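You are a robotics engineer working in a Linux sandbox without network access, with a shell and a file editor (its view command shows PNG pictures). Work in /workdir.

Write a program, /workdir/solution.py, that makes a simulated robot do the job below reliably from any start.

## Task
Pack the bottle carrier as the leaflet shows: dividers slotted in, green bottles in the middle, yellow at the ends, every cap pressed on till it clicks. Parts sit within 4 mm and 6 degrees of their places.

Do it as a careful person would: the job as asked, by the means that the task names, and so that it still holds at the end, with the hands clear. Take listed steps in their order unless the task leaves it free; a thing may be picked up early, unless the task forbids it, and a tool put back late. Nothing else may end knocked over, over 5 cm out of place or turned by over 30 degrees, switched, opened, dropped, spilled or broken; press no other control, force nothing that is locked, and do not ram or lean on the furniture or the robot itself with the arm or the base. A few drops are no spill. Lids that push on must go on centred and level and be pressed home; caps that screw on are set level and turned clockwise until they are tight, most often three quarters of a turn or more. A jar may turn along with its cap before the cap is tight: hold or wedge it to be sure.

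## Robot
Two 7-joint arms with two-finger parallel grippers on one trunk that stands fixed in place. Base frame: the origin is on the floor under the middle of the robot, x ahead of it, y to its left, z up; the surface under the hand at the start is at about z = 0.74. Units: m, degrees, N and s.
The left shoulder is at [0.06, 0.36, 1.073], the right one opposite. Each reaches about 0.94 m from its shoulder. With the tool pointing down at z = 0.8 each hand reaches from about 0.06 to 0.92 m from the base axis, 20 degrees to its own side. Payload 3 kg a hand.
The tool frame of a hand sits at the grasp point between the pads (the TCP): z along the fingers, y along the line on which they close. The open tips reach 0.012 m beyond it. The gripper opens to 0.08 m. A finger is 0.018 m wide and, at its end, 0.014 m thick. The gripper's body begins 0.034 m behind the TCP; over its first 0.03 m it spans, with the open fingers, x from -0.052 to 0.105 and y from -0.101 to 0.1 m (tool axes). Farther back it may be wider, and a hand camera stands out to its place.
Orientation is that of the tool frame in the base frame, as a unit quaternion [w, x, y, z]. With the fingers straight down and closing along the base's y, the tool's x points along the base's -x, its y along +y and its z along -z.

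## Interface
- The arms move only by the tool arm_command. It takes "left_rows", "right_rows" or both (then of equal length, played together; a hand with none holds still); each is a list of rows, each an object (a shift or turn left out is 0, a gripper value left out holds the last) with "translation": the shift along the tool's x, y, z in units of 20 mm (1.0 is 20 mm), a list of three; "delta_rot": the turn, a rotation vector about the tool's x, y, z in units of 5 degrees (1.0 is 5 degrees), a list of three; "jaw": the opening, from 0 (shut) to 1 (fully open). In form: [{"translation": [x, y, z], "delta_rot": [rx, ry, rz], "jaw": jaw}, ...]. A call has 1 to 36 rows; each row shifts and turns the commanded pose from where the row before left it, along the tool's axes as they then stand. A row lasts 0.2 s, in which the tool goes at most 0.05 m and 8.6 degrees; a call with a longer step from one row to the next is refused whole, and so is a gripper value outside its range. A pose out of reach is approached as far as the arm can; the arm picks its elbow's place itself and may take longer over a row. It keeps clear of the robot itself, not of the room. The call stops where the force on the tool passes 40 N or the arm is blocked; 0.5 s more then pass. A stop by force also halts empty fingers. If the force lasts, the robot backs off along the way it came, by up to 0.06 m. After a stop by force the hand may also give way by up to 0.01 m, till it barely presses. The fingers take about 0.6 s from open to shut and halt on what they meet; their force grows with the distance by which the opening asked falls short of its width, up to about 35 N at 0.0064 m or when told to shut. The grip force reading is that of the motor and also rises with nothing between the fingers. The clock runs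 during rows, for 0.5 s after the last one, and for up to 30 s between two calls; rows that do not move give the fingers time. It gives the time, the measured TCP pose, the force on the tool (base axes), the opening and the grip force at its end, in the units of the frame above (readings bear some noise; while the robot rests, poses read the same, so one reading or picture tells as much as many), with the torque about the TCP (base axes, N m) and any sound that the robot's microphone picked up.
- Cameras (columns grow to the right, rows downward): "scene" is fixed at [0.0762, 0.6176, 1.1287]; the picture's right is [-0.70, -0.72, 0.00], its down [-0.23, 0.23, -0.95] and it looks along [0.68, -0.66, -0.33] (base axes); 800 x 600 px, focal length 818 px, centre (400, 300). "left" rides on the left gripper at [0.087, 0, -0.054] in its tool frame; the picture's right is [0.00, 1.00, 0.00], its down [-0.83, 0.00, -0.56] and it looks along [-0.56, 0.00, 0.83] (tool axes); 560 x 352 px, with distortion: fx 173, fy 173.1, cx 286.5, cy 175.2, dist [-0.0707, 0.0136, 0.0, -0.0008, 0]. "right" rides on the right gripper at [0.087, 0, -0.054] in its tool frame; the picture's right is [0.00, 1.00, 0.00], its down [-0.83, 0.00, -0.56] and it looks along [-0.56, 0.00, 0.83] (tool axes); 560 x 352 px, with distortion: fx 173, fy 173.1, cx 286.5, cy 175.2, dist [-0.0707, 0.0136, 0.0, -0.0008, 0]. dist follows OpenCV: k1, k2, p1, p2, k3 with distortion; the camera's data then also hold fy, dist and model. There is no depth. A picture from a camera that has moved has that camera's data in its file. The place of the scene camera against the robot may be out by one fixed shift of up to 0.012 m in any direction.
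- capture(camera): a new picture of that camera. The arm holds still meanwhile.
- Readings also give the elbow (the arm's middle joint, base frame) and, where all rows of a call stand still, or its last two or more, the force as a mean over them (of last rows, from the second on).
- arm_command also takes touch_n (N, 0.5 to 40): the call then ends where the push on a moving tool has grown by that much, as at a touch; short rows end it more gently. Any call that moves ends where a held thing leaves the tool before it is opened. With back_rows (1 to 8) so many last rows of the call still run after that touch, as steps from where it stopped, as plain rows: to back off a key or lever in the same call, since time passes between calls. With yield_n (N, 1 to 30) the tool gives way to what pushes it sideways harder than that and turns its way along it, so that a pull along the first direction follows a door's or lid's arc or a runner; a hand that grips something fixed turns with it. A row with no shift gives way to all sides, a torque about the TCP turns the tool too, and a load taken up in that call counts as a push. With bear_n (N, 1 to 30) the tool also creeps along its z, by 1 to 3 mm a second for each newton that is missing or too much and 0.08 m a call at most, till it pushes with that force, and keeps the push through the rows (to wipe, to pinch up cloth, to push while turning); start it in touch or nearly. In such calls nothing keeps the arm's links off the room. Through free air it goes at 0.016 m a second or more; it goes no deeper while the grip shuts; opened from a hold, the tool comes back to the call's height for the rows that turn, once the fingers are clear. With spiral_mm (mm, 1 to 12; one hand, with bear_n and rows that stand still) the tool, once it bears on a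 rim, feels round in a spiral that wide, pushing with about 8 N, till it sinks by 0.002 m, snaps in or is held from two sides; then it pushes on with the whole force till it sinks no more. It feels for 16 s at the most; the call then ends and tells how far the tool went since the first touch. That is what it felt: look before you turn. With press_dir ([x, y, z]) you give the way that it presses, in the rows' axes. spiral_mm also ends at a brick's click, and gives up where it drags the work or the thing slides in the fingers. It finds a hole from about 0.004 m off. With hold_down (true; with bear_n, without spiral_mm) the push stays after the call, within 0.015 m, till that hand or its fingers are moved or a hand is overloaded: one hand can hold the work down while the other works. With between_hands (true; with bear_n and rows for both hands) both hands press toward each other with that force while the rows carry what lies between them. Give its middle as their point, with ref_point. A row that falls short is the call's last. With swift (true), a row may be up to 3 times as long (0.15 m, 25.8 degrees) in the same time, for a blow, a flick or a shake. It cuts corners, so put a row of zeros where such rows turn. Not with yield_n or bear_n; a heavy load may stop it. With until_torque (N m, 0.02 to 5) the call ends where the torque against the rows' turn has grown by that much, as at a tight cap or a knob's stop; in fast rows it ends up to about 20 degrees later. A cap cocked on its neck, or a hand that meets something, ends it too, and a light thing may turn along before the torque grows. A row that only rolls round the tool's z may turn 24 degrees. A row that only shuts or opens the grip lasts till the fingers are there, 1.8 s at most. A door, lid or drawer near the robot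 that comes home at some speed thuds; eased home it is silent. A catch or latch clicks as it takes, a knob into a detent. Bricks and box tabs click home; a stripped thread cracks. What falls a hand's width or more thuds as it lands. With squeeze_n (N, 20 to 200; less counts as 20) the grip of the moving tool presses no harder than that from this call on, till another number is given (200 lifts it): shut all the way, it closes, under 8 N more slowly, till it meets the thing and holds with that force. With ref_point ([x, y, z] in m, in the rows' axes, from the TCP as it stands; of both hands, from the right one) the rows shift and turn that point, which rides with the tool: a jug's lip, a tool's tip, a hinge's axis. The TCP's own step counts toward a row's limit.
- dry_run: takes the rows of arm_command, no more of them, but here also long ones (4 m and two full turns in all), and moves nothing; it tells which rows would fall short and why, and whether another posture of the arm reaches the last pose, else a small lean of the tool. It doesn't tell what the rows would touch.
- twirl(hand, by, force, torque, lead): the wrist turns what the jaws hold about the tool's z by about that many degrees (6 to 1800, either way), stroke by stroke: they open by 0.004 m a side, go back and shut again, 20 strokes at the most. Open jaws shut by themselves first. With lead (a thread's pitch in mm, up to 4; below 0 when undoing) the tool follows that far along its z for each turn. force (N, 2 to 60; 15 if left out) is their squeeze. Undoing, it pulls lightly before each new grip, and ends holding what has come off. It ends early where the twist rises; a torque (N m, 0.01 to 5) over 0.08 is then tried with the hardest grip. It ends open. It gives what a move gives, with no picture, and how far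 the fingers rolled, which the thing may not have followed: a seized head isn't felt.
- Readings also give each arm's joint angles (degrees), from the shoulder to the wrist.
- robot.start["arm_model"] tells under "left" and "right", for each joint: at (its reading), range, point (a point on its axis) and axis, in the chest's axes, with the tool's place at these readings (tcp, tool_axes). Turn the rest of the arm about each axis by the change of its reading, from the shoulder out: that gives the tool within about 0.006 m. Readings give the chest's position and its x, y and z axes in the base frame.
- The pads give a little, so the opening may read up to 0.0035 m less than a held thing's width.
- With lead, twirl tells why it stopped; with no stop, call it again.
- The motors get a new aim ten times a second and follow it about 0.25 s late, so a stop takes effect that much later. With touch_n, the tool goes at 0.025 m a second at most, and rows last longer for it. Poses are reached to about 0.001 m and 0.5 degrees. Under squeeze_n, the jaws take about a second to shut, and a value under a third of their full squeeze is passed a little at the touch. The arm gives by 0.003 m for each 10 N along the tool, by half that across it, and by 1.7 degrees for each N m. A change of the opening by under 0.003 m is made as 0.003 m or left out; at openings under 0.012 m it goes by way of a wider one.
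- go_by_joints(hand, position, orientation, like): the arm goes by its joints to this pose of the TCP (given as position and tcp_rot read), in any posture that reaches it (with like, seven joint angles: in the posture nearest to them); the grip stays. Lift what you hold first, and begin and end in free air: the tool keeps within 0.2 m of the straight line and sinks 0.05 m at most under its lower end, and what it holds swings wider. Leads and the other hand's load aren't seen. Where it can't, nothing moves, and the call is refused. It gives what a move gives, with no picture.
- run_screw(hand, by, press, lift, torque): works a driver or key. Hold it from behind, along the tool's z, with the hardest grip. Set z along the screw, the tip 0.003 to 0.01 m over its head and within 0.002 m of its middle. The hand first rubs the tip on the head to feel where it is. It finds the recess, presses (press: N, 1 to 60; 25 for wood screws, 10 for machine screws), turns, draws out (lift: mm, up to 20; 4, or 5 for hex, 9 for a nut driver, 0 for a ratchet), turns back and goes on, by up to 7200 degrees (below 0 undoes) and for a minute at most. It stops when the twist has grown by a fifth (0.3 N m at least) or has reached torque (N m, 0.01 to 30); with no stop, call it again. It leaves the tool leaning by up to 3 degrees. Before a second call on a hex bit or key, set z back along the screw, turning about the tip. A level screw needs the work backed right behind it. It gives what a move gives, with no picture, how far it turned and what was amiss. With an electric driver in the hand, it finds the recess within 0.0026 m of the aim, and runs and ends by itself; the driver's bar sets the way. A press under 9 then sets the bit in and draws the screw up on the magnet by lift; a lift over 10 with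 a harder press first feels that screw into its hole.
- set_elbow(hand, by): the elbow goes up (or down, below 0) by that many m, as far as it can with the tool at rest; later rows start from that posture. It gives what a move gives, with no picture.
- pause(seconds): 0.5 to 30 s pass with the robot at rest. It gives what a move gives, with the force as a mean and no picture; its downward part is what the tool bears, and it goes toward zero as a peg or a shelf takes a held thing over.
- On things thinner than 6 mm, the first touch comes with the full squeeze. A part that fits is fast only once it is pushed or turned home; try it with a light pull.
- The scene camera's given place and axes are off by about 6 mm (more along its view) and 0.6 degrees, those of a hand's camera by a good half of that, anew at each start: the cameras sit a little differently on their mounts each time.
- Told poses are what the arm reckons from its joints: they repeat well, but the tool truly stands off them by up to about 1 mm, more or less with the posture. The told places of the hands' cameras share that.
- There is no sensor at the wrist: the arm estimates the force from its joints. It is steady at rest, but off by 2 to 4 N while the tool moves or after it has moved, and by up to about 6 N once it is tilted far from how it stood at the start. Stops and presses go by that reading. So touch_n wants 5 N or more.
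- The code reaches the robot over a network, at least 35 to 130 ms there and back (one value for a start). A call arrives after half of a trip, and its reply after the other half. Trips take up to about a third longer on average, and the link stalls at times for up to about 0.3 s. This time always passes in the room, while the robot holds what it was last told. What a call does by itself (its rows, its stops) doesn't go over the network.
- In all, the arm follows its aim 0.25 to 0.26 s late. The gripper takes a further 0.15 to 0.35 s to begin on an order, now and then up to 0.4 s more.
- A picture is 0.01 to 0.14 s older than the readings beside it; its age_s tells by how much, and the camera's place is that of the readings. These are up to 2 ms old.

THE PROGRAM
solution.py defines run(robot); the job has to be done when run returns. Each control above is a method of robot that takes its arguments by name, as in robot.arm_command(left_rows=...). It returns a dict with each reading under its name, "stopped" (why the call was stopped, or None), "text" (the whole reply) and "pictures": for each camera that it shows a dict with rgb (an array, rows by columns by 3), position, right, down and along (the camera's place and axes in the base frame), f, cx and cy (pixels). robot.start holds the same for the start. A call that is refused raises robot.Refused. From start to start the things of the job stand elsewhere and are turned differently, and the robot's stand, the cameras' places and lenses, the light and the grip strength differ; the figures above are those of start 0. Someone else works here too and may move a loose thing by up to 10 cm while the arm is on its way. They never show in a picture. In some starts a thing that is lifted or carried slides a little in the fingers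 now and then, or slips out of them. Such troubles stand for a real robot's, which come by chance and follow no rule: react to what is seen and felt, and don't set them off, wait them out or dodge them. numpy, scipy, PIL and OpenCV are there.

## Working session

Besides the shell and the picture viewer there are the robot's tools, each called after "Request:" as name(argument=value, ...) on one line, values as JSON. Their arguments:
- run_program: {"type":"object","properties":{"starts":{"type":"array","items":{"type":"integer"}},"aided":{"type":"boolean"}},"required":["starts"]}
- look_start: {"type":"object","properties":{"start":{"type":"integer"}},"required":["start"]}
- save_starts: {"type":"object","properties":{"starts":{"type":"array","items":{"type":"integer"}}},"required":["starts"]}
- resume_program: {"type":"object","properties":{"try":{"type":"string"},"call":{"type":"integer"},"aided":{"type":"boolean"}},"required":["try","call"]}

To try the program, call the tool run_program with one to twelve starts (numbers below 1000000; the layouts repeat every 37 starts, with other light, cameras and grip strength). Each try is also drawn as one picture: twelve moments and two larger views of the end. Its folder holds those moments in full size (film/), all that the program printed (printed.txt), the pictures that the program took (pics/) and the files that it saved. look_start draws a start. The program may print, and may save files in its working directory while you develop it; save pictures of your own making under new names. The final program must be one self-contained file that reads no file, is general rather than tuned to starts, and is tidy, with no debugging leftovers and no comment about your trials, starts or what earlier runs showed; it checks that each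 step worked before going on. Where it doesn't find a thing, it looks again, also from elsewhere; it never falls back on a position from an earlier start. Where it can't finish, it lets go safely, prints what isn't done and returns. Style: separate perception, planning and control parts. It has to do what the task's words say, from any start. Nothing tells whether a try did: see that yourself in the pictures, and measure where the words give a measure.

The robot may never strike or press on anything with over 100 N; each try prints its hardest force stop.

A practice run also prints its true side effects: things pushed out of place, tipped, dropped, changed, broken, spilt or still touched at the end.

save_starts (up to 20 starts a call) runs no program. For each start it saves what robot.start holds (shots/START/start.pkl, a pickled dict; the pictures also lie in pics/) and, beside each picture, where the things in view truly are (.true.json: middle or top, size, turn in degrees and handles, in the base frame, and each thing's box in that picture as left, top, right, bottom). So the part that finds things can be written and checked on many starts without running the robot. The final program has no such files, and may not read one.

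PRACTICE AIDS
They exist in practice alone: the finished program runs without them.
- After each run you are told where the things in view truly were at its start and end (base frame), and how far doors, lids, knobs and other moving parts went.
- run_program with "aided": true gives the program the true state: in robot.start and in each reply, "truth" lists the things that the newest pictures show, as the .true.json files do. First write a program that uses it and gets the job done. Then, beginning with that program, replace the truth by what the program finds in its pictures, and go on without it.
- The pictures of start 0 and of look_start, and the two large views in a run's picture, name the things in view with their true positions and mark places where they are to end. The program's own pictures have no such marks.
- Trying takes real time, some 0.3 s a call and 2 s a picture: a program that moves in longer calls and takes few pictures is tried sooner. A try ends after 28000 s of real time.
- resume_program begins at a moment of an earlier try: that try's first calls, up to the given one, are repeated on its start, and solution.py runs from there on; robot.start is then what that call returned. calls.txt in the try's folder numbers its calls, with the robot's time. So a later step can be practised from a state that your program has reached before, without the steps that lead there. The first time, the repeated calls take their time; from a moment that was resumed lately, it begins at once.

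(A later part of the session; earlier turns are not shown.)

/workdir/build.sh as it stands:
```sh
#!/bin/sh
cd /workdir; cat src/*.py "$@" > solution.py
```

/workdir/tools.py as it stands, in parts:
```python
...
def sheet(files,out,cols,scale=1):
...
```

View /workdir/tmp/s33.png

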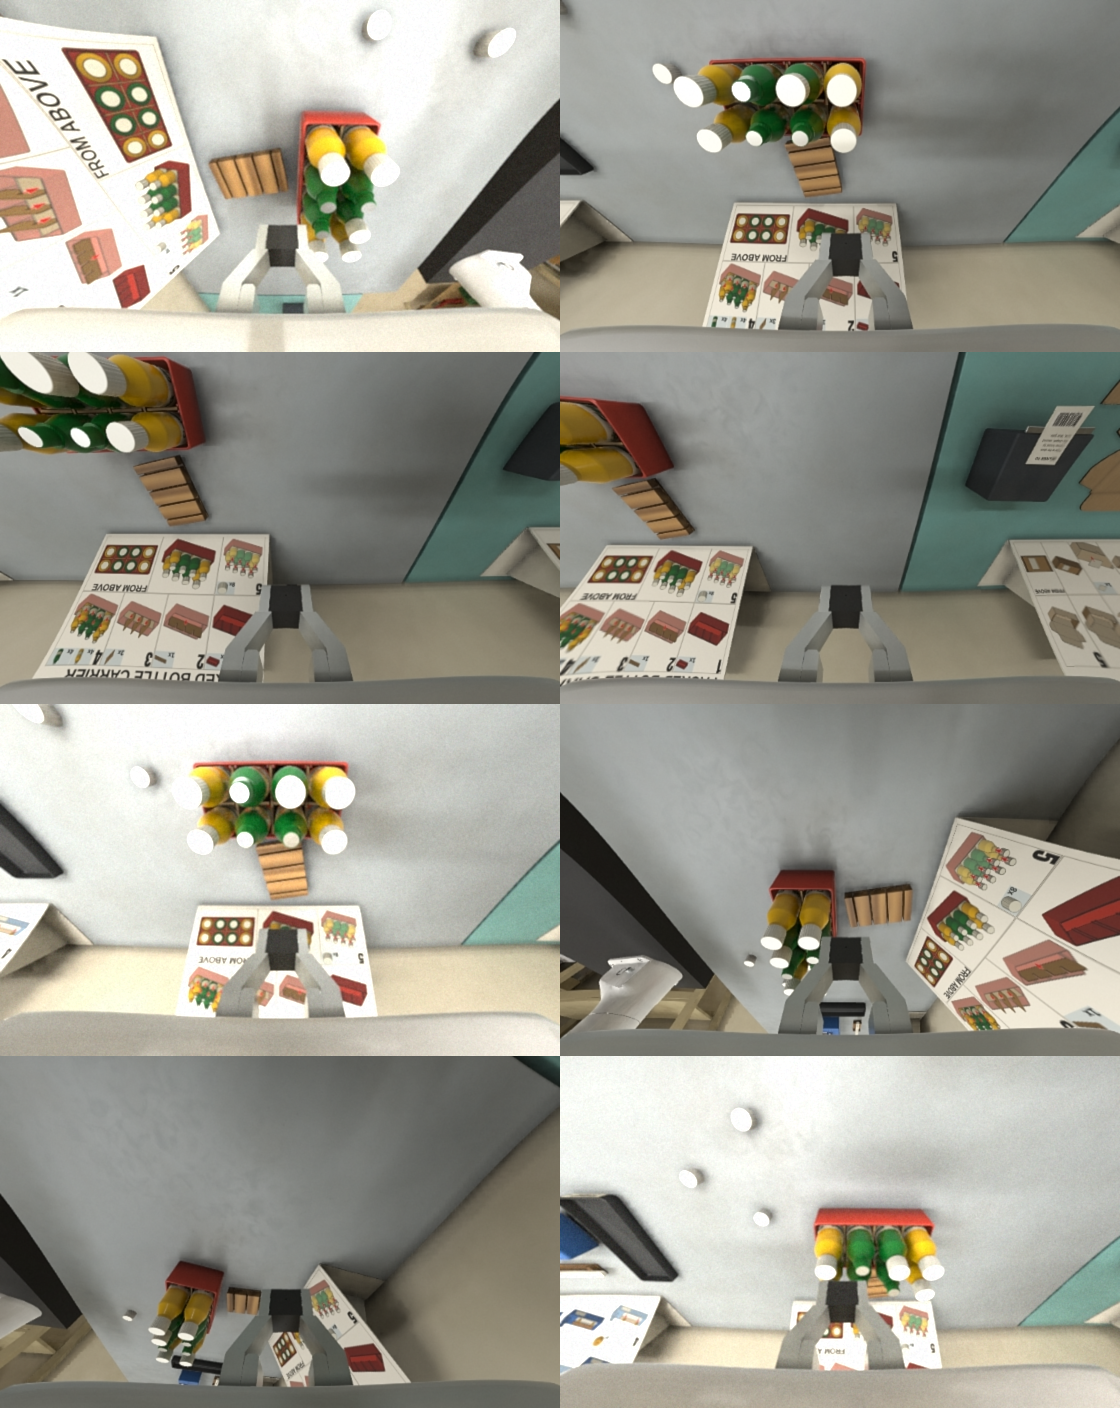

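Request:
save_starts(starts=[33])

```text
shots/33: start.pkl, pics/000_scene.true.json, pics/000_right.true.json, pics/000_left.true.json
```

```bash
cd /workdir && cat tools.py | head -80; ls shots | tr '\n' ' '; python3 - <<'E'
import glob,numpy as np,cv2,re
rows={}
for d in glob.glob('runs/*_start*')+glob.glob('shots/*'):
    s=int(re.findall(r'\d+',d)[-1])
    for c in ('left','right'):
        im=cv2.imread(f'{d}/pics/000_{c}.png')
        if im is None: continue
        t=im[:210:3,::3].reshape(-1,3)
        rows[s,c]=(np.median(t,0)[::-1],np.percentile(t,90,axis=0)[::-1],(t.min(1)>=250).mean())
print(len(rows))
o=sorted(rows.items(),key=lambda kv:-kv[1][0].mean())
for k,v in o[:20]+o[-6:]: print(k,v[0],v[1],round(v[2],3))
print(np.percentile([v[0].mean() for v in rows.values()],[1,5,25,50,75,95,99]))
E
```

```text
import cv2, numpy as np, pickle, json, glob
def crop(src, box, scale, out):
    im=cv2.imread(src); x0,y0,x1,y1=box
    cv2.imwrite(out, cv2.resize(im[y0:y1,x0:x1],None,fx=scale,fy=scale,interpolation=cv2.INTER_CUBIC))
def sheet(files,out,cols,scale=1):
    ims=[cv2.imread(f) if isinstance(f,str) else f for f in files]
    ims=[cv2.resize(i,None,fx=scale,fy=scale,interpolation=cv2.INTER_AREA if scale<1 else cv2.INTER_CUBIC) for i in ims]
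    h=max(i.shape[0] for i in ims); w=max(i.shape[1] for i in ims)
    rows=(len(ims)+cols-1)//cols
    S=np.zeros((rows*h,cols*w,3),np.uint8)
    for k,i in enumerate(ims):
        S[k//cols*h:k//cols*h+i.shape[0],k%cols*w:k%cols*w+i.shape[1]]=i
    cv2.imwrite(out,S)
def project(c,P):
    P=np.asarray(P,float); d=P-np.array(c['position'])
    z=d@np.array(c['along']); x=d@np.array(c['right'])/z; y=d@np.array(c['down'])/z
    if 'dist' in c:
        k1,k2,p1,p2,k3=c['dist']; r2=x*x+y*y; s=1+k1*r2+k2*r2*r2+k3*r2**3
        x,y=x*s+2*p1*x*y+p2*(r2+2*x*x), y*s+p1*(r2+2*y*y)+2*p2*x*y
    return np.stack([c['f']*x+c['cx'],c.get('fy',c['f'])*y+c['cy']],-1)
def load(png):
    c=json.load(open(png[:-4]+'.json')); c['bgr']=cv2.imread(png); return c
def ortho(c,o,eu,ev,w,h,res,grid=0.01):
    u,v=np.meshgrid(np.arange(int(w/res))*res,np.arange(int(h/res))*res)
    P=np.array(o)+u[...,None]*np.array(eu)+v[...,None]*np.array(ev)
    uv=project(c,P).astype(np.float32)
    im=cv2.remap(c['bgr'],uv[...,0],uv[...,1],cv2.INTER_CUBIC)
    if grid:
        ov=im.copy()
        for k in range(int(w/grid)+1): cv2.line(ov,(round(k*grid/res),0),(round(k*grid/res),im.shape[0]),(255,255,0) if k%5==0 else (255,255,255))
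        for k in range(int(h/grid)+1): cv2.line(ov,(0,round(k*grid/res)),(im.shape[1],round(k*grid/res)),(255,255,0) if k%5==0 else (255,255,255))
        im=cv2.addWeighted(im,.75,ov,.25,0)
    return im
0 1 10 11 12 13 14 15 16 17 18 19 2 3 33 4 5 6 7 8 9 152
(33, 'right') [213. 212. 206.] [250. 252. 245.] 0.043
(6, 'left') [199. 189. 177.] [242. 229. 219.] 0.011
(15, 'right') [182. 185. 183.] [212. 219. 218.] 0.01
(23, 'right') [177. 178. 178.] [192. 196. 196.] 0.005
(20, 'right') [161. 162. 160.] [180. 180. 179.] 0.003
(31, 'right') [166. 153. 137.] [176. 162. 146.] 0.0
(4, 'right') [164. 150. 140.] [186. 170. 160.] 0.0
(114, 'right') [157. 152. 142.] [172. 167. 156.] 0.0
(117, 'right') [157. 149. 143.] [175. 167. 160.] 0.0
(119, 'right') [152. 153. 144.] [166. 166. 158.] 0.0
(13, 'right') [147. 150. 152.] [168. 172. 173.] 0.0
(12, 'right') [157. 151. 138.] [173. 167. 154.] 0.0
(46, 'right') [150. 151. 144.] [166. 167. 161.] 0.0
(6, 'right') [149. 148. 147.] [167. 168. 167.] 0.0
(75, 'right') [153. 149. 142.] [178. 177. 169.] 0.0
(91, 'right') [158. 148. 136.] [171. 162. 150.] 0.0
(16, 'right') [153. 149. 139.] [186. 186. 175.] 0.0
(114, 'left') [156. 150. 133.] [199. 191. 175.] 0.0
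(42, 'right') [147. 146. 146.] [162. 162. 163.] 0.0
(31, 'left') [154. 149. 135.] [183. 175. 163.] 0.0
(113, 'left') [102. 100.  99.] [128.  127.1 130. ] 0.0
(14, 'left') [100. 102.  97.] [123. 123. 119.] 0.0
(55, 'left') [104. 100.  93.] [130. 126. 119.] 0.0
(30, 'left') [104. 100.  88.] [134. 130. 118.] 0.0
(84, 'right') [95. 94. 96.] [108. 108. 111.] 0.0
(17, 'left') [92. 88. 86.] [114. 112. 108.] 0.0
[ 96.19       104.85       114.58333333 124.5        136.66666667
 149.96666667 185.78333333][ WARN:0@0.169] global loadsave.cpp:275 findDecoder imread_('runs/043_start115/pics/000_left.png'): can't open/read file: check file path/integrity
[ WARN:0@0.170] global loadsave.cpp:275 findDecoder imread_('runs/043_start115/pics/000_right.png'): can't open/read file: check file path/integrity
[ WARN:0@0.228] global loadsave.cpp:275 findDecoder imread_('runs/018_start3/pics/000_left.png'): can't open/read file: check file path/integrity
[ WARN:0@0.229] global loadsave.cpp:275 findDecoder imread_('runs/018_start3/pics/000_right.png'): can't open/read file: check file path/integrity
[ WARN:0@0.229] global loadsave.cpp:275 findDecoder imread_('runs/039_start90/pics/000_left.png'): can't open/read file: check file path/integrity
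[ WARN:0@0.229] global loadsave.cpp:275 findDecoder imread_('runs/039_start90/pics/000_right.png'): can't open/read file: check file path/integrity
[ WARN:0@0.457] global loadsave.cpp:275 findDecoder imread_('runs/025_start9/pics/000_left.png'): can't open/read file: check file path/integrity
[ WARN:0@0.457] global loadsave.cpp:275 findDecoder imread_('runs/025_start9/pics/000_right.png'): can't open/read file: check file path/integrity
[ WARN:0@0.630] global loadsave.cpp:275 findDecoder imread_('runs/026_start1/pics/000_left.png'): can't open/read file: check file path/integrity
[ WARN:0@0.630] global loadsave.cpp:275 findDecoder imread_('runs/026_start1/pics/000_right.png'): can't open/read file: check file path/integrity
[ WARN:0@0.668] global loadsave.cpp:275 findDecoder imread_('runs/038_start90/pics/000_left.png'): can't open/read file: check file path/integrity
[ WARN:0@0.668] global loadsave.cpp:275 findDecoder imread_('runs/038_start90/pics/000_right.png'): can't open/read file: check file path/integrity
[ WARN:0@0.833] global loadsave.cpp:275 findDecoder imread_('runs/023_start9/pics/000_left.png'): can't open/read file: check file path/integrity
[ WARN:0@0.833] global loadsave.cpp:275 findDecoder imread_('runs/023_start9/pics/000_right.png'): can't open/read file: check file path/integrity
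[ WARN:0@0.995] global loadsave.cpp:275 findDecoder imread_('runs/042_start115/pics/000_left.png'): can't open/read file: check file path/integrity
[ WARN:0@0.995] global loadsave.cpp:275 findDecoder imread_('runs/042_start115/pics/000_right.png'): can't open/read file: check file path/integrity
[ WARN:0@1.048] global loadsave.cpp:275 findDecoder imread_('runs/011_start1/pics/000_left.png'): can't open/read file: check file path/integrity
[ WARN:0@1.048] global loadsave.cpp:275 findDecoder imread_('runs/011_start1/pics/000_right.png'): can't open/read file: check file path/integrity
[ WARN:0@1.214] global loadsave.cpp:275 findDecoder imread_('runs/024_start9/pics/000_left.png'): can't open/read file: check file path/integrity
[ WARN:0@1.214] global loadsave.cpp:275 findDecoder imread_('runs/024_start9/pics/000_right.png'): can't open/read file: check file path/integrity
[ WARN:0@1.373] global loadsave.cpp:275 findDecoder imread_('runs/012_start1/pics/000_left.png'): can't open/read file: check file path/integrity
[ WARN:0@1.373] global loadsave.cpp:275 findDecoder imread_('runs/012_start1/pics/000_right.png'): can't open/read file: check file path/integrity
[ WARN:0@1.636] global loadsave.cpp:275 findDecoder imread_('runs/015_start2/pics/000_left.png'): can't open/read file: check file path/integrity
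[ WARN:0@1.636] global loadsave.cpp:275 findDecoder imread_('runs/015_start2/pics/000_right.png'): can't open/read file: check file path/integrity
[ WARN:0@1.920] global loadsave.cpp:275 findDecoder imread_('runs/017_start3/pics/000_left.png'): can't open/read file: check file path/integrity
[ WARN:0@1.920] global loadsave.cpp:275 findDecoder imread_('runs/017_start3/pics/000_right.png'): can't open/read file: check file path/integrity
[ WARN:0@1.941] global loadsave.cpp:275 findDecoder imread_('runs/034_start75/pics/000_left.png'): can't open/read file: check file path/integrity
[ WARN:0@1.941] global loadsave.cpp:275 findDecoder imread_('runs/034_start75/pics/000_right.png'): can't open/read file: check file path/integrity
[ WARN:0@2.244] global loadsave.cpp:275 findDecoder imread_('runs/040_start90/pics/000_left.png'): can't open/read file: check file path/integrity
[ WARN:0@2.244] global loadsave.cpp:275 findDecoder imread_('runs/040_start90/pics/000_right.png'): can't open/read file: check file path/integrity
[ WARN:0@2.257] global loadsave.cpp:275 findDecoder imread_('runs/021_start8/pics/000_left.png'): can't open/read file: check file path/integrity
[ WARN:0@2.257] global loadsave.cpp:275 findDecoder imread_('runs/021_start8/pics/000_right.png'): can't open/read file: check file path/integrity
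```

```bash
cd /workdir && cp solution.py final_046.py && ./build.sh dev_tail.py && md5sum solution.py && ls runs/*/log.pkl | wc -l && du -sh runs && df -h . | tail -1 && nproc
```

```text
b06bf9ad4af3d70f45d68eb10c5497ac  solution.py
108
7.9G	runs
/dev/vda        252G  9.3G   72G  12% /
2
```

Request:
run_program(starts=[33], aided=true)

```text
start 33: the program ran to its end; ended at 1471 s after 661 calls; force stops 0; side effects: none; picture: runs/048_start33/film.png
truly, at the start (base frame, m): long divider middle [0.838, -0.03, 0.773], turned -83.0 degrees; short divider middle [0.737, -0.043, 0.773], turned -83.0 degrees; short divider middle [0.77, -0.038, 0.773], turned -83.0 degrees; short divider middle [0.804, -0.034, 0.773], turned -83.0 degrees; refill bottle middle [0.664, 0.16, 0.809], turned -101.0 degrees; refill bottle middle [0.843, 0.121, 0.809], turned -52.0 degrees; refill bottle middle [0.653, 0.271, 0.809], turned -17.0 degrees; refill bottle middle [0.741, 0.097, 0.809], turned 83.0 degrees; refill bottle middle [0.676, -0.241, 0.809], turned 107.0 degrees; refill bottle middle [0.808, -0.177, 0.809], turned 179.0 degrees; refill bottle middle [0.687, -0.363, 0.809], turned -170.0 degrees; refill bottle middle [0.842, -0.321, 0.809], turned -120.0 degrees; bottle cap middle [0.482, -0.004, 0.751], turned 71.0 degrees; bottle cap middle [0.507, 0.157, 0.751], turned 5.0 degrees; bottle cap middle [0.586, 0.125, 0.751], turned 121.0 degrees; bottle cap middle [0.586, 0.256, 0.751], turned 168.0 degrees
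truly, at the end (base frame, m): long divider middle [0.644, -0.05, 0.772], turned -90.0 degrees; short divider middle [0.643, 0.002, 0.772], turned 180.0 degrees; short divider middle [0.643, -0.05, 0.772], turned -180.0 degrees; refill bottle middle [0.618, -0.022, 0.813], turned -116.0 degrees; refill bottle middle [0.669, 0.028, 0.813], turned 174.0 degrees; refill bottle middle [0.618, 0.028, 0.813], turned -47.0 degrees; refill bottle middle [0.67, -0.023, 0.813], turned 96.0 degrees; refill bottle middle [0.617, -0.129, 0.813], turned 107.0 degrees; refill bottle middle [0.669, -0.077, 0.813], turned -151.0 degrees; refill bottle middle [0.618, -0.077, 0.813], turned -155.0 degrees; refill bottle middle [0.671, -0.129, 0.813], turned -75.0 degrees; bottle cap middle [0.617, -0.129, 0.877], turned 101.0 degrees; bottle cap middle [0.507, 0.157, 0.751], turned 5.0 degrees; bottle cap middle [0.618, 0.028, 0.877], turned 165.0 degrees; bottle cap middle [0.669, 0.028, 0.877], turned -177.0 degrees; bottle cap middle [0.604, -0.268, 0.751], turned 57.0 degrees
!! call 220 look 58 in take: the green bottle slipped out of the left hand
Looking again: the green bottle slipped out of the left hand.
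!! call 350 look 88 in take: the cap is not where it was
Looking again: the cap is not where it was.
Looking again: not found: cap.
Looking again: not found: cap.
Looking again: not found: cap.
Looking again: not found: cap.
Looking again: not found: cap.
Looking again: not found: cap.
Not done: 4 x cap.
calls 661 looks 197
```

Request:
save_starts(starts=[1000,1001,1002,1003,1004,1005,1006,1007,1008,1009,1010,1011,1012,1013,1014,1015,1016,1017,1018,1019])

```text
shots/1000: start.pkl, pics/000_scene.true.json, pics/000_right.true.json, pics/000_left.true.json
shots/1001: start.pkl, pics/000_scene.true.json, pics/000_right.true.json, pics/000_left.true.json
shots/1002: start.pkl, pics/000_scene.true.json, pics/000_right.true.json, pics/000_left.true.json
shots/1003: start.pkl, pics/000_scene.true.json, pics/000_right.true.json, pics/000_left.true.json
shots/1004: start.pkl, pics/000_scene.true.json, pics/000_right.true.json, pics/000_left.true.json
shots/1005: start.pkl, pics/000_scene.true.json, pics/000_right.true.json, pics/000_left.true.json
shots/1006: start.pkl, pics/000_scene.true.json, pics/000_right.true.json, pics/000_left.true.json
shots/1007: start.pkl, pics/000_scene.true.json, pics/000_right.true.json, pics/000_left.true.json
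shots/1008: start.pkl, pics/000_scene.true.json, pics/000_right.true.json, pics/000_left.true.json
shots/1009: start.pkl, pics/000_scene.true.json, pics/000_right.true.json, pics/000_left.true.json
shots/1010: start.pkl, pics/000_scene.true.json, pics/000_right.true.json, pics/000_left.true.json
shots/1011: start.pkl, pics/000_scene.true.json, pics/000_right.true.json, pics/000_left.true.json
shots/1012: start.pkl, pics/000_scene.true.json, pics/000_right.true.json, pics/000_left.true.json
shots/1013: start.pkl, pics/000_scene.true.json, pics/000_right.true.json, pics/000_left.true.json
shots/1014: start.pkl, pics/000_scene.true.json, pics/000_right.true.json, pics/000_left.true.json
shots/1015: start.pkl, pics/000_scene.true.json, pics/000_right.true.json, pics/000_left.true.json
shots/1016: start.pkl, pics/000_scene.true.json, pics/000_right.true.json, pics/000_left.true.json
shots/1017: start.pkl, pics/000_scene.true.json, pics/000_right.true.json, pics/000_left.true.json
shots/1018: start.pkl, pics/000_scene.true.json, pics/000_right.true.json, pics/000_left.true.json
shots/1019: start.pkl, pics/000_scene.true.json, pics/000_right.true.json, pics/000_left.true.json
```

Request:
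save_starts(starts=[1020,1021,1022,1023,1024,1025,1026,1027,1028,1029,1030,1031,1032,1033,1034,1035,1036,1037,1038,1039])

```text
shots/1020: start.pkl, pics/000_scene.true.json, pics/000_right.true.json, pics/000_left.true.json
shots/1021: start.pkl, pics/000_scene.true.json, pics/000_right.true.json, pics/000_left.true.json
shots/1022: start.pkl, pics/000_scene.true.json, pics/000_right.true.json, pics/000_left.true.json
shots/1023: start.pkl, pics/000_scene.true.json, pics/000_right.true.json, pics/000_left.true.json
shots/1024: start.pkl, pics/000_scene.true.json, pics/000_right.true.json, pics/000_left.true.json
shots/1025: start.pkl, pics/000_scene.true.json, pics/000_right.true.json, pics/000_left.true.json
shots/1026: start.pkl, pics/000_scene.true.json, pics/000_right.true.json, pics/000_left.true.json
shots/1027: start.pkl, pics/000_scene.true.json, pics/000_right.true.json, pics/000_left.true.json
shots/1028: start.pkl, pics/000_scene.true.json, pics/000_right.true.json, pics/000_left.true.json
shots/1029: start.pkl, pics/000_scene.true.json, pics/000_right.true.json, pics/000_left.true.json
shots/1030: start.pkl, pics/000_scene.true.json, pics/000_right.true.json, pics/000_left.true.json
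shots/1031: start.pkl, pics/000_scene.true.json, pics/000_right.true.json, pics/000_left.true.json
shots/1032: start.pkl, pics/000_scene.true.json, pics/000_right.true.json, pics/000_left.true.json
shots/1033: start.pkl, pics/000_scene.true.json, pics/000_right.true.json, pics/000_left.true.json
shots/1034: start.pkl, pics/000_scene.true.json, pics/000_right.true.json, pics/000_left.true.json
shots/1035: start.pkl, pics/000_scene.true.json, pics/000_right.true.json, pics/000_left.true.json
shots/1036: start.pkl, pics/000_scene.true.json, pics/000_right.true.json, pics/000_left.true.json
shots/1037: start.pkl, pics/000_scene.true.json, pics/000_right.true.json, pics/000_left.true.json
shots/1038: start.pkl, pics/000_scene.true.json, pics/000_right.true.json, pics/000_left.true.json
shots/1039: start.pkl, pics/000_scene.true.json, pics/000_right.true.json, pics/000_left.true.json
```

Request:
save_starts(starts=[1040,1041,1042,1043,1044,1045,1046,1047,1048,1049,1050,1051,1052,1053,1054,1055,1056,1057,1058,1059])

```text
shots/1040: start.pkl, pics/000_scene.true.json, pics/000_right.true.json, pics/000_left.true.json
shots/1041: start.pkl, pics/000_scene.true.json, pics/000_right.true.json, pics/000_left.true.json
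shots/1042: start.pkl, pics/000_scene.true.json, pics/000_right.true.json, pics/000_left.true.json
shots/1043: start.pkl, pics/000_scene.true.json, pics/000_right.true.json, pics/000_left.true.json
shots/1044: start.pkl, pics/000_scene.true.json, pics/000_right.true.json, pics/000_left.true.json
shots/1045: start.pkl, pics/000_scene.true.json, pics/000_right.true.json, pics/000_left.true.json
shots/1046: start.pkl, pics/000_scene.true.json, pics/000_right.true.json, pics/000_left.true.json
shots/1047: start.pkl, pics/000_scene.true.json, pics/000_right.true.json, pics/000_left.true.json
shots/1048: start.pkl, pics/000_scene.true.json, pics/000_right.true.json, pics/000_left.true.json
shots/1049: start.pkl, pics/000_scene.true.json, pics/000_right.true.json, pics/000_left.true.json
shots/1050: start.pkl, pics/000_scene.true.json, pics/000_right.true.json, pics/000_left.true.json
shots/1051: start.pkl, pics/000_scene.true.json, pics/000_right.true.json, pics/000_left.true.json
shots/1052: start.pkl, pics/000_scene.true.json, pics/000_right.true.json, pics/000_left.true.json
shots/1053: start.pkl, pics/000_scene.true.json, pics/000_right.true.json, pics/000_left.true.json
shots/1054: start.pkl, pics/000_scene.true.json, pics/000_right.true.json, pics/000_left.true.json
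shots/1055: start.pkl, pics/000_scene.true.json, pics/000_right.true.json, pics/000_left.true.json
shots/1056: start.pkl, pics/000_scene.true.json, pics/000_right.true.json, pics/000_left.true.json
shots/1057: start.pkl, pics/000_scene.true.json, pics/000_right.true.json, pics/000_left.true.json
shots/1058: start.pkl, pics/000_scene.true.json, pics/000_right.true.json, pics/000_left.true.json
shots/1059: start.pkl, pics/000_scene.true.json, pics/000_right.true.json, pics/000_left.true.json
```

Request:
save_starts(starts=[1060,1061,1062,1063,1064,1065,1066,1067,1068,1069,1070,1071,1072,1073,1074,1075,1076,1077,1078,1079])

```text
shots/1060: start.pkl, pics/000_scene.true.json, pics/000_right.true.json, pics/000_left.true.json
shots/1061: start.pkl, pics/000_scene.true.json, pics/000_right.true.json, pics/000_left.true.json
shots/1062: start.pkl, pics/000_scene.true.json, pics/000_right.true.json, pics/000_left.true.json
shots/1063: start.pkl, pics/000_scene.true.json, pics/000_right.true.json, pics/000_left.true.json
shots/1064: start.pkl, pics/000_scene.true.json, pics/000_right.true.json, pics/000_left.true.json
shots/1065: start.pkl, pics/000_scene.true.json, pics/000_right.true.json, pics/000_left.true.json
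shots/1066: start.pkl, pics/000_scene.true.json, pics/000_right.true.json, pics/000_left.true.json
shots/1067: start.pkl, pics/000_scene.true.json, pics/000_right.true.json, pics/000_left.true.json
shots/1068: start.pkl, pics/000_scene.true.json, pics/000_right.true.json, pics/000_left.true.json
shots/1069: start.pkl, pics/000_scene.true.json, pics/000_right.true.json, pics/000_left.true.json
shots/1070: start.pkl, pics/000_scene.true.json, pics/000_right.true.json, pics/000_left.true.json
shots/1071: start.pkl, pics/000_scene.true.json, pics/000_right.true.json, pics/000_left.true.json
shots/1072: start.pkl, pics/000_scene.true.json, pics/000_right.true.json, pics/000_left.true.json
shots/1073: start.pkl, pics/000_scene.true.json, pics/000_right.true.json, pics/000_left.true.json
shots/1074: start.pkl, pics/000_scene.true.json, pics/000_right.true.json, pics/000_left.true.json
shots/1075: start.pkl, pics/000_scene.true.json, pics/000_right.true.json, pics/000_left.true.json
shots/1076: start.pkl, pics/000_scene.true.json, pics/000_right.true.json, pics/000_left.true.json
shots/1077: start.pkl, pics/000_scene.true.json, pics/000_right.true.json, pics/000_left.true.json
shots/1078: start.pkl, pics/000_scene.true.json, pics/000_right.true.json, pics/000_left.true.json
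shots/1079: start.pkl, pics/000_scene.true.json, pics/000_right.true.json, pics/000_left.true.json
```

Request:
save_starts(starts=[1080,1081,1082,1083,1084,1085,1086,1087,1088,1089,1090,1091,1092,1093,1094,1095,1096,1097,1098,1099])

```text
shots/1080: start.pkl, pics/000_scene.true.json, pics/000_right.true.json, pics/000_left.true.json
shots/1081: start.pkl, pics/000_scene.true.json, pics/000_right.true.json, pics/000_left.true.json
shots/1082: start.pkl, pics/000_scene.true.json, pics/000_right.true.json, pics/000_left.true.json
shots/1083: start.pkl, pics/000_scene.true.json, pics/000_right.true.json, pics/000_left.true.json
shots/1084: start.pkl, pics/000_scene.true.json, pics/000_right.true.json, pics/000_left.true.json
shots/1085: start.pkl, pics/000_scene.true.json, pics/000_right.true.json, pics/000_left.true.json
shots/1086: start.pkl, pics/000_scene.true.json, pics/000_right.true.json, pics/000_left.true.json
shots/1087: start.pkl, pics/000_scene.true.json, pics/000_right.true.json, pics/000_left.true.json
shots/1088: start.pkl, pics/000_scene.true.json, pics/000_right.true.json, pics/000_left.true.json
shots/1089: start.pkl, pics/000_scene.true.json, pics/000_right.true.json, pics/000_left.true.json
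shots/1090: start.pkl, pics/000_scene.true.json, pics/000_right.true.json, pics/000_left.true.json
shots/1091: start.pkl, pics/000_scene.true.json, pics/000_right.true.json, pics/000_left.true.json
shots/1092: start.pkl, pics/000_scene.true.json, pics/000_right.true.json, pics/000_left.true.json
shots/1093: start.pkl, pics/000_scene.true.json, pics/000_right.true.json, pics/000_left.true.json
shots/1094: start.pkl, pics/000_scene.true.json, pics/000_right.true.json, pics/000_left.true.json
shots/1095: start.pkl, pics/000_scene.true.json, pics/000_right.true.json, pics/000_left.true.json
shots/1096: start.pkl, pics/000_scene.true.json, pics/000_right.true.json, pics/000_left.true.json
shots/1097: start.pkl, pics/000_scene.true.json, pics/000_right.true.json, pics/000_left.true.json
shots/1098: start.pkl, pics/000_scene.true.json, pics/000_right.true.json, pics/000_left.true.json
shots/1099: start.pkl, pics/000_scene.true.json, pics/000_right.true.json, pics/000_left.true.json
```

```bash
cd /workdir && cp final_046.py solution.py
```

```text
(no output)
```

```bash
cd /workdir && cat > x1.py <<'E'
import glob,numpy as np,cv2,re,os
from tools import sheet
rows={}
for d in glob.glob('runs/*_start*')+glob.glob('shots/*'):
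    s=int(re.findall(r'\d+',d)[-1])
    for c in ('left','right'):
        f=f'{d}/pics/000_{c}.png'
        if not os.path.exists(f): continue
        im=cv2.imread(f)
        t=im[:210:3,::3].reshape(-1,3)
        g=im.astype(np.float32).mean(2)
        hp=g-cv2.GaussianBlur(g,(0,0),1.5)
        noise=1.48*np.median(np.abs(hp[:120]))/np.median(g[:120])
        gx=np.hypot(cv2.Sobel(g,-1,1,0),cv2.Sobel(g,-1,0,1)); g2=cv2.GaussianBlur(g,(0,0),1.5); gy=np.hypot(cv2.Sobel(g2,-1,1,0),cv2.Sobel(g2,-1,0,1))
        m=gy>np.percentile(gy,98); sharp=gx[m].mean()/gy[m].mean()
        med=np.median(t,0)[::-1]
        rows[s,c]=(med.mean(),np.percentile(t.mean(1),90),noise,sharp,med[0]/med[2],med[1]/med.mean(),f)
print(len(rows))
pick=[]
for i,n in enumerate(('level','p90','noise','sharp','r/b','g')):
    o=sorted(rows.items(),key=lambda kv:kv[1][i])
    print(n,np.percentile([v[i] for v in rows.values()],[0,1,5,25,50,75,95,99,100]).round(3))
    print('  low ',[(k,round(float(v[i]),3)) for k,v in o[:6]]); print('  high',[(k,round(float(v[i]),3)) for k,v in o[::-1][:16 if i<2 else 6]])
    if n=='level': pick+=[v[-1] for k,v in o[::-1][:5]+o[:2]]
    if n=='noise': pick+=[o[-1][1][-1]]
    if n=='sharp': pick+=[o[0][1][-1],o[1][1][-1]]
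    if n=='r/b': pick+=[o[0][1][-1],o[-1][1][-1]]
print(pick); sheet(pick,'tmp/ext.png',3)
E
python3 x1.py
```

```text
352
level [ 85.     96.19  104.517 116.    126.    137.042 150.15  171.207 210.333]
  low  [((1040, 'left'), 85.0), ((17, 'left'), 88.667), ((1034, 'left'), 90.333), ((84, 'right'), 95.0), ((30, 'left'), 97.333), ((1083, 'left'), 97.667)]
  high [((33, 'right'), 210.333), ((6, 'left'), 188.333), ((15, 'right'), 183.333), ((23, 'right'), 177.667), ((1059, 'left'), 165.0), ((1094, 'right'), 164.333), ((20, 'right'), 161.0), ((1094, 'left'), 156.333), ((1011, 'right'), 155.667), ((1050, 'right'), 155.333), ((1076, 'right'), 153.333), ((1075, 'right'), 153.0), ((1037, 'right'), 152.333), ((1047, 'left'), 152.0), ((31, 'right'), 152.0), ((1013, 'right'), 151.667)]
p90 [108.667 115.19  126.667 138.333 149.333 161.    179.6   195.313 248.667]
  low  [((84, 'right'), 108.667), ((17, 'left'), 111.667), ((1040, 'left'), 113.0), ((1087, 'left'), 114.0), ((1041, 'right'), 116.333), ((88, 'right'), 120.667)]
  high [((33, 'right'), 248.667), ((6, 'left'), 229.0), ((15, 'right'), 216.0), ((1059, 'left'), 196.333), ((23, 'right'), 194.333), ((1050, 'right'), 189.667), ((1094, 'left'), 188.667), ((1068, 'left'), 188.667), ((1047, 'left'), 188.0), ((39, 'left'), 187.333), ((114, 'left'), 187.333), ((1074, 'right'), 183.667), ((87, 'left'), 183.667), ((1094, 'right'), 182.0), ((16, 'right'), 182.0), ((29, 'left'), 181.667)]
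noise [0.004 0.004 0.005 0.006 0.009 0.012 0.016 0.019 0.02 ]
  low  [((1031, 'right'), 0.004), ((23, 'right'), 0.004), ((4, 'left'), 0.004), ((1075, 'left'), 0.004), ((1071, 'right'), 0.004), ((1070, 'right'), 0.004)]
  high [((1040, 'left'), 0.02), ((90, 'right'), 0.02), ((1038, 'left'), 0.02), ((1066, 'left'), 0.019), ((44, 'left'), 0.019), ((50, 'right'), 0.018)]
sharp [1.403 1.451 1.491 1.584 1.655 1.714 1.81  1.883 1.918]
  low  [((1003, 'left'), 1.403), ((1039, 'left'), 1.417), ((1045, 'left'), 1.431), ((1028, 'left'), 1.448), ((1073, 'left'), 1.453), ((1017, 'left'), 1.464)]
  high [((1059, 'right'), 1.918), ((1040, 'right'), 1.892), ((1020, 'right'), 1.888), ((91, 'right'), 1.887), ((90, 'right'), 1.879), ((1065, 'right'), 1.873)]
r/b [0.797 0.912 0.978 1.044 1.089 1.144 1.214 1.269 1.393]
  low  [((15, 'left'), 0.797), ((9, 'left'), 0.843), ((1012, 'right'), 0.893), ((1032, 'left'), 0.908), ((1080, 'left'), 0.915), ((89, 'right'), 0.926)]
  high [((1095, 'left'), 1.393), ((1020, 'left'), 1.392), ((83, 'right'), 1.277), ((79, 'right'), 1.27), ((80, 'left'), 1.268), ((1086, 'right'), 1.262)]
g [0.975 0.984 0.994 1.003 1.009 1.015 1.025 1.034 1.039]
  low  [((25, 'right'), 0.975), ((1095, 'left'), 0.977), ((1092, 'left'), 0.977), ((1030, 'left'), 0.981), ((1065, 'right'), 0.986), ((84, 'left'), 0.987)]
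  high [((1098, 'left'), 1.039), ((46, 'left'), 1.038), ((90, 'left'), 1.034), ((12, 'left'), 1.034), ((1087, 'left'), 1.034), ((1093, 'left'), 1.033)]
['shots/33/pics/000_right.png', 'shots/6/pics/000_left.png', 'shots/15/pics/000_right.png', 'runs/044_start23/pics/000_right.png', 'shots/1059/pics/000_left.png', 'shots/1040/pics/000_left.png', 'shots/17/pics/000_left.png', 'shots/1040/pics/000_left.png', 'shots/1003/pics/000_left.png', 'shots/1039/pics/000_left.png', 'shots/15/pics/000_left.png', 'shots/1095/pics/000_left.png']
```

View /workdir/tmp/ext.png

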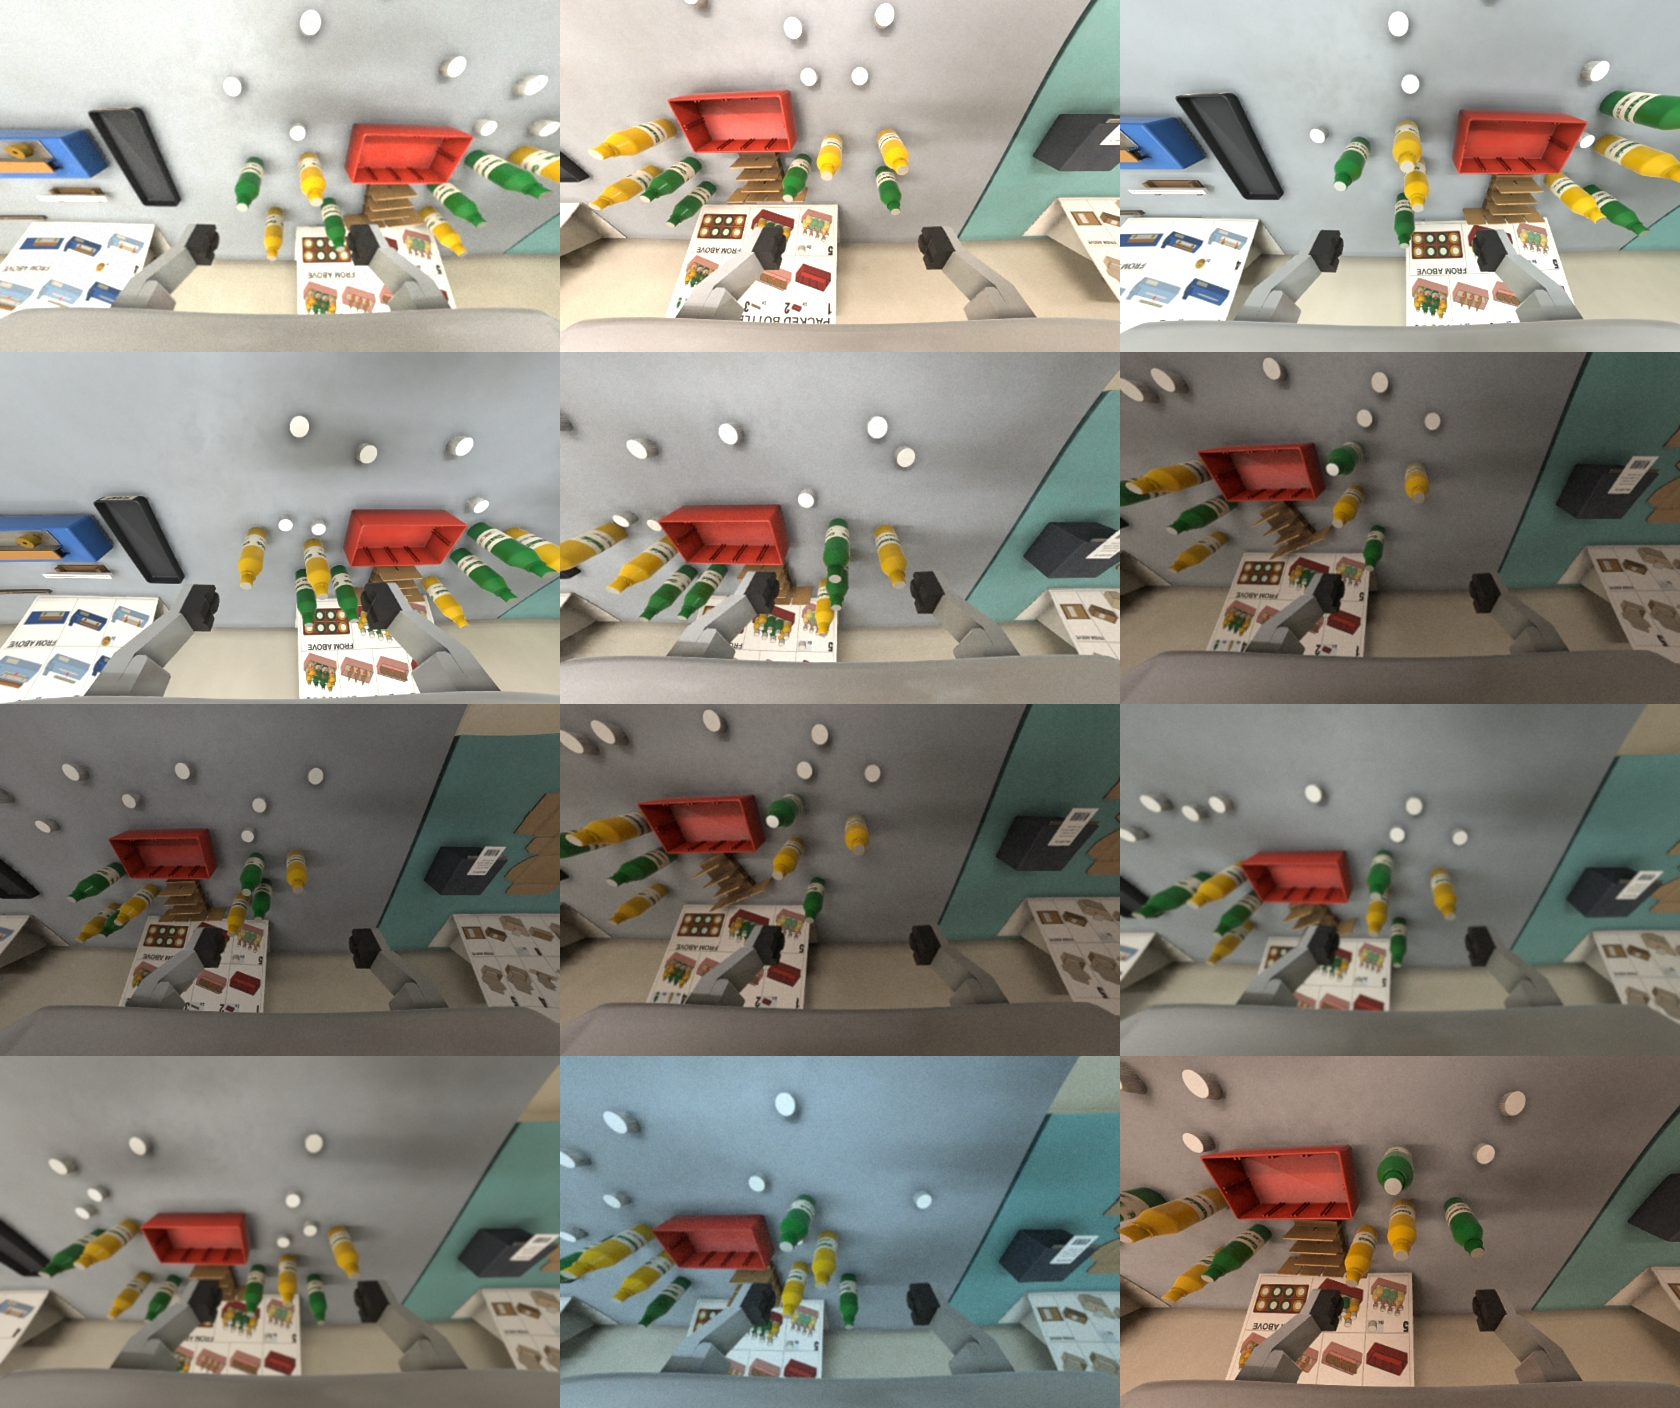

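```bash
cd /workdir && grep -n "read_scene\|survey\|locate cap\|!!" runs/048_start33/log.txt | cut -c1-330 | head -50; sed -n 1,40p t44.py; ls t2*.py t3*.py t4*.py | while read f; do echo "$f: $(head -c 150 $f | tr '\n' ' ')"; done | cut -c1-170
```

```text
18:survey [call 28]
28:    read_scene missing ['cap'] carrier [641.9 -50.5] rack [787.6 -36.7] 7.2 green[740.8  96.3] green[664.4 159.1] green[ 807.  -177.6] green[ 687.  -363.1] yellow[ 674.9 -240.4] yellow[842.6 119.9] yellow[ 841.1 -320.8] yellow[653.5 269.1] cap[586.2 124.7] cap[586.5 255.3] cap[ 603.1 -267.3] cap[ 372.2 -140.6] cap[506.4 157.5
38:    read_scene missing ['cap', 'cap', 'cap', 'cap'] carrier [642.  -50.4] rack [787.7 -36.4] 7.0 green[740.9  96.4] green[664.3 159. ] green[ 807.5 -177.6] green[ 687.1 -363.5] yellow[843.  120.1] yellow[653.5 269.7] yellow[ 675.7 -240.8] yellow[ 841.7 -321.4] cap[586.8 255.3] cap[586.2 124.4] cap[507.5 156.5] cap[482.5  -4.1
163:!! call 220 look 58 in take: the green bottle slipped out of the left hand
164:survey [call 220]
174:    read_scene missing ['cap', 'cap'] carrier [643.2 -50.6] rack [792. -34.] 8.0 green[ 807.1 -177.7] green[739.4  94. ] yellow[ 675.2 -240.5] yellow[842.7 120. ] yellow[ 841.3 -320.9] yellow[653.7 269.3] cap[586.6 255.5] cap[586.2 125. ] cap[ 372.5 -141. ] cap[481.6  -3.3] cap[506.7 157. ] cap[ 431.9 -253.5]
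184:    read_scene missing ['cap', 'cap', 'cap'] carrier [643.2 -50.5] rack [792. -34.] 8.0 green[739.4  94.1] green[ 807.6 -177.6] yellow[ 675.8 -240.7] yellow[842.9 119.9] yellow[653.7 269.7] yellow[ 841.8 -321.1] cap[586.3 124.6] cap[507.6 156.4] cap[586.9 255.1] cap[482.6  -4.1] cap[ 373.5 -141.3]
259:    locate cap True sup 0.67 n 12 weak 0.67 v [-0.8 -1.7] 
261:    locate cap False sup 0.00 n 0 weak 0.00 v [0. 0.] 
262:!! call 350 look 88 in take: the cap is not where it was
263:survey [call 350]
282:    read_scene missing ['cap', 'cap', 'cap'] carrier [643.1 -50.3] rack [792. -34.] 8.0 cap[586.7 255.3] cap[586.4 124.8] cap[481.1  -2.9] cap[ 333.3 -195.9] cap[ 431.6 -253. ]
300:    read_scene missing ['cap', 'cap', 'cap', 'cap', 'cap'] carrier [643.  -50.2] rack [792. -34.] 8.0 cap[587.  255.3] cap[586.4 124.5] cap[482.4  -4.3]
303:    locate cap True sup 1.00 n 18 weak 1.00 v [-0.5  0.3] true-est [-0.5  0.4  0. ] dyaw 78.0
305:    locate cap True sup 1.00 n 18 weak 1.00 v [-0.5 -0.1] true-est [0.  0.5 0. ] dyaw 78.0
320:    locate cap True sup 0.67 n 12 weak 0.67 v [-0.9 -0.1] true-est [0.5 0.3 0. ] dyaw -19.0
322:    locate cap True sup 0.89 n 16 weak 0.89 v [-0.3 -0.1] true-est [0.8 0.4 0. ] dyaw -19.0
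337:    locate cap True sup 1.00 n 18 weak 1.00 v [0.1 0.4] true-est [-0.6  0.1  0. ] dyaw 31.0
339:    locate cap True sup 1.00 n 18 weak 1.00 v [-0.5  0.1] true-est [-0.1  0.   0. ] dyaw 31.0
351:survey [call 456]
367:    read_scene missing ['cap', 'cap'] carrier [643.3 -50.5] rack [792. -34.] 8.0 cap[506.6 157.6] cap[ 334.  -195.5] cap[ 432.  -252.8]
382:    read_scene missing ['cap', 'cap', 'cap', 'cap'] carrier [643.3 -50.2] rack [792. -34.] 8.0 cap[ 335.8 -194.4]
385:    locate cap True sup 1.00 n 18 weak 1.00 v [-1.8 -2. ] 
387:    locate cap True sup 0.94 n 17 weak 0.94 v [-0.   0.3] 
399:survey [call 513]
413:    read_scene missing ['cap'] carrier [643.1 -50.4] rack [792. -34.] 8.0 cap[ 602.9 -267.4] cap[506.3 157.6] cap[ 432. -253.]
428:    read_scene missing ['cap', 'cap', 'cap', 'cap'] carrier [643.  -50.4] rack [792. -34.] 8.0 
429:survey [call 552]
443:    read_scene missing ['cap', 'cap'] carrier [643.1 -50.3] rack [792. -34.] 8.0 cap[506.3 157.5] cap[ 431.7 -253. ]
457:    read_scene missing ['cap', 'cap', 'cap', 'cap'] carrier [643.  -50.3] rack [792. -34.] 8.0 
458:survey [call 588]
472:    read_scene missing ['cap', 'cap'] carrier [643.3 -50.2] rack [792. -34.] 8.0 cap[506.4 157.5] cap[ 432.  -252.9]
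486:    read_scene missing ['cap', 'cap', 'cap', 'cap'] carrier [643.2 -50.1] rack [792. -34.] 8.0 
487:survey [call 624]
501:    read_scene missing ['cap', 'cap', 'cap', 'cap'] carrier [643.3 -50.3] rack [792. -34.] 8.0 
515:    read_scene missing ['cap', 'cap', 'cap', 'cap'] carrier [643.2 -50.2] rack [792. -34.] 8.0 
from solution import *
S=Scene(); S.carrier.pose=Pose.flat(0.640,0.0825); S.rack.pose=Pose.flat(0.80,0.1)
for s in S.seats: s.filled=s.kind!='cap'
S.loose=[Thing('cap',Pose.flat(*p)) for p in ((0.635,0.33),(0.545,0.112),(0.628,0.456))]
cap=Thing('cap',Pose.flat(0.557,0.264)); load=as_gripped(cap.pose*Pose.hand((0,0,0.016),-60,-20),cap)
place=S.carrier.pose*Pose.flat(0.01,0.1066+0.043,0,0)
for p in put_options(1,load,place,S.things()): print(p.cost,p.tool.yaw,p.tool.at)
p=put_option(1,load,place,S.things())
for z in (0.756,0.8,0.84,0.853,0.87):
    t=p.tool.at_height(z); pts=t.world(hand_points(0.037)); g=gaps(pts,S.things()); k=min(g,key=g.get)
    print(z,k.kind,k.pose.xy,g[k],hand_points(0.037)[k.gap(pts).argmin()], 'bottle1 neck in tool',t.local([0.614,0.160,0.883]))
t2.py: exec(open('dv.py').read()) ims=[] for k in SURV:     V,T=survey_views(k); t=time.time()     T=start_views(k-37)[1]     c,s=search_carrier(V)     B=[np
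t20.py: from dv import * V=load_log('020_start8') for x in V[47].truth: print(x) V2=load_log('020_start15') ims=[] for v in (V[47],V2[60],V[30],V[70]):     L=
t21.py: from dv import * import sys def make(variant):     def carrier_outline(view, carrier, with_foot=True):         pose = carrier.pose         eye = pose.
t22.py: from dv import * import sys def make(variant):     def carrier_outline(view, carrier, with_foot=True):         pose = carrier.pose         eye = pose.
t23.py: from dv import * import sys MOUNT_SPREAD=(3,3,3,0.6,0.6,0.6) for run in sys.argv[1:]:     V=load_log(run)     for hand,vs,cal in (('left',V[6:10],V[2:
t24.py: from dv import * ims=[] for run,i in (('020_start11',31),('020_start12',31),('020_start4',35),('020_start8',25),('020_start8',21),('020_start4',43)): 
t25.py: from dv import * import sys cases=[] for run in ['019_start0','019_start3','019_start5','019_start7']+[f'020_start{k}' for k in (1,4,6,8,9,10,11,12,13
t26.py: from dv import * import sys kind=sys.argv[1] rng=np.random.default_rng(1) cases=[] for run in ['019_start0','019_start3','019_start5','019_start7']+[f
t26b.py: test(lambda v,t,tool,o:measure_held(v,t,tool,False,o),'trust') test(lambda v,t,tool,o:measure_held(v,t,tool,True,o),'doubt',True) 
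t3.py: exec(open('dv.py').read()) def nearest(V,t,n=4):     def cost(v):         return np.linalg.norm(v.eye.at-t.middle)+(1-v.read(v.open_area,v.project(t.m
t30.py: from dv import * for run,a,b,kind,tipped in (('027_start12',68,76,'cap',180),('027_start12',68,84,'cap',180),('020_start12',82,90,'cap',90),('027_star
t31.py: from dv import * V=load_log('027_start12')[68:76] num=den=0 for v in V:     r,g,b,s=v.from_above(0.022,*[v.colour[...,i].copy() for i in range(3)],v.o
t32.py: from dv import * def test(run,a,b,kinds,verbose=True):     V=load_log(run)[a:b]; T=V[0].truth     S=Scene(); find_carrier(S,V); others=[S.carrier]    
t33.py: from dv import * S=Scene(); V=load_log('027_start18')[52:60] for s in S.seats[:5]: s.filled=True print(read_scene(S,V)); S.homes={'carrier':S.carrier.
t34.py: from dv import * tool=Pose.hand((0.6016,0.2847,0.7669),-135,45) dense=box_points((-0.052,0.036),(-0.101,0.101),(-0.10,-0.034),0.003) for n,c in (('a',
t35.py: from dv import * p=Pose.flat(0.6,0,17) for i in range(36):     p=p.nudged((0,0,0,0,0,.1))*(p.inverse()*p)     if i%5==0: print(i,np.abs(p.axes.T@p.axe
t36.py: """planning only: can a fallen thing be stood up?""" from dv import * import os,copy if not os.path.exists('tmp/scenes.pkl'):     out=[]     for k in 
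t37.py: exec(open('t36.py').read().split("if __name__")[0]) def trial(S,th,offs,skews,leans):     fixed=[t for t in S.things(th,S.rack) if t not in S.loose]  
t38.py: from dv import * ims=[] for run,sl,pts in (('032_start18',slice(80,88),[(.493,.314),(.511,.339)]),('032_start1',slice(-8,None),[(.456,.185)]),('032_st
t39.py: from dv import * import re,os for run in sorted(glob.glob('runs/02[4-7]_start*'))+['runs/030_start4','runs/031_start7','runs/031_start1']:     if not 
t4.py: exec(open('dv.py').read()) ims=[] for k in (44,37):     V,T=survey_views(k); T=start_views(k-37)[1]     B=[np.array(x['centre'][:2]) for x in T if 're
t40.py: from dv import * ims=[] for run in ['032_start18','032_start1','032_start12','030_start4','031_start7','027_start17','027_start19','027_start46']:    
t41.py: from dv import * for run,sl in (('032_start18',slice(80,88)),('032_start18',slice(71,79)),('032_start1',slice(-8,None)),('031_start12',slice(-8,None))
t42.py: """which spots round a packed carrier can a cap be taken from""" from solution import * for cx,cy in ((0.64,0.0),(0.67,0.08),(0.62,-0.1)):     S=Scene
t43.py: """plans for a cap stuck beside the packed carrier""" from solution import * import time for cx,cy,rx in ((0.64,0.0,0.80),(0.673,0.018,0.813)):     fo
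t44.py: from solution import * S=Scene(); S.carrier.pose=Pose.flat(0.640,0.0825); S.rack.pose=Pose.flat(0.80,0.1) for s in S.seats: s.filled=s.kind!='cap' S.l
```

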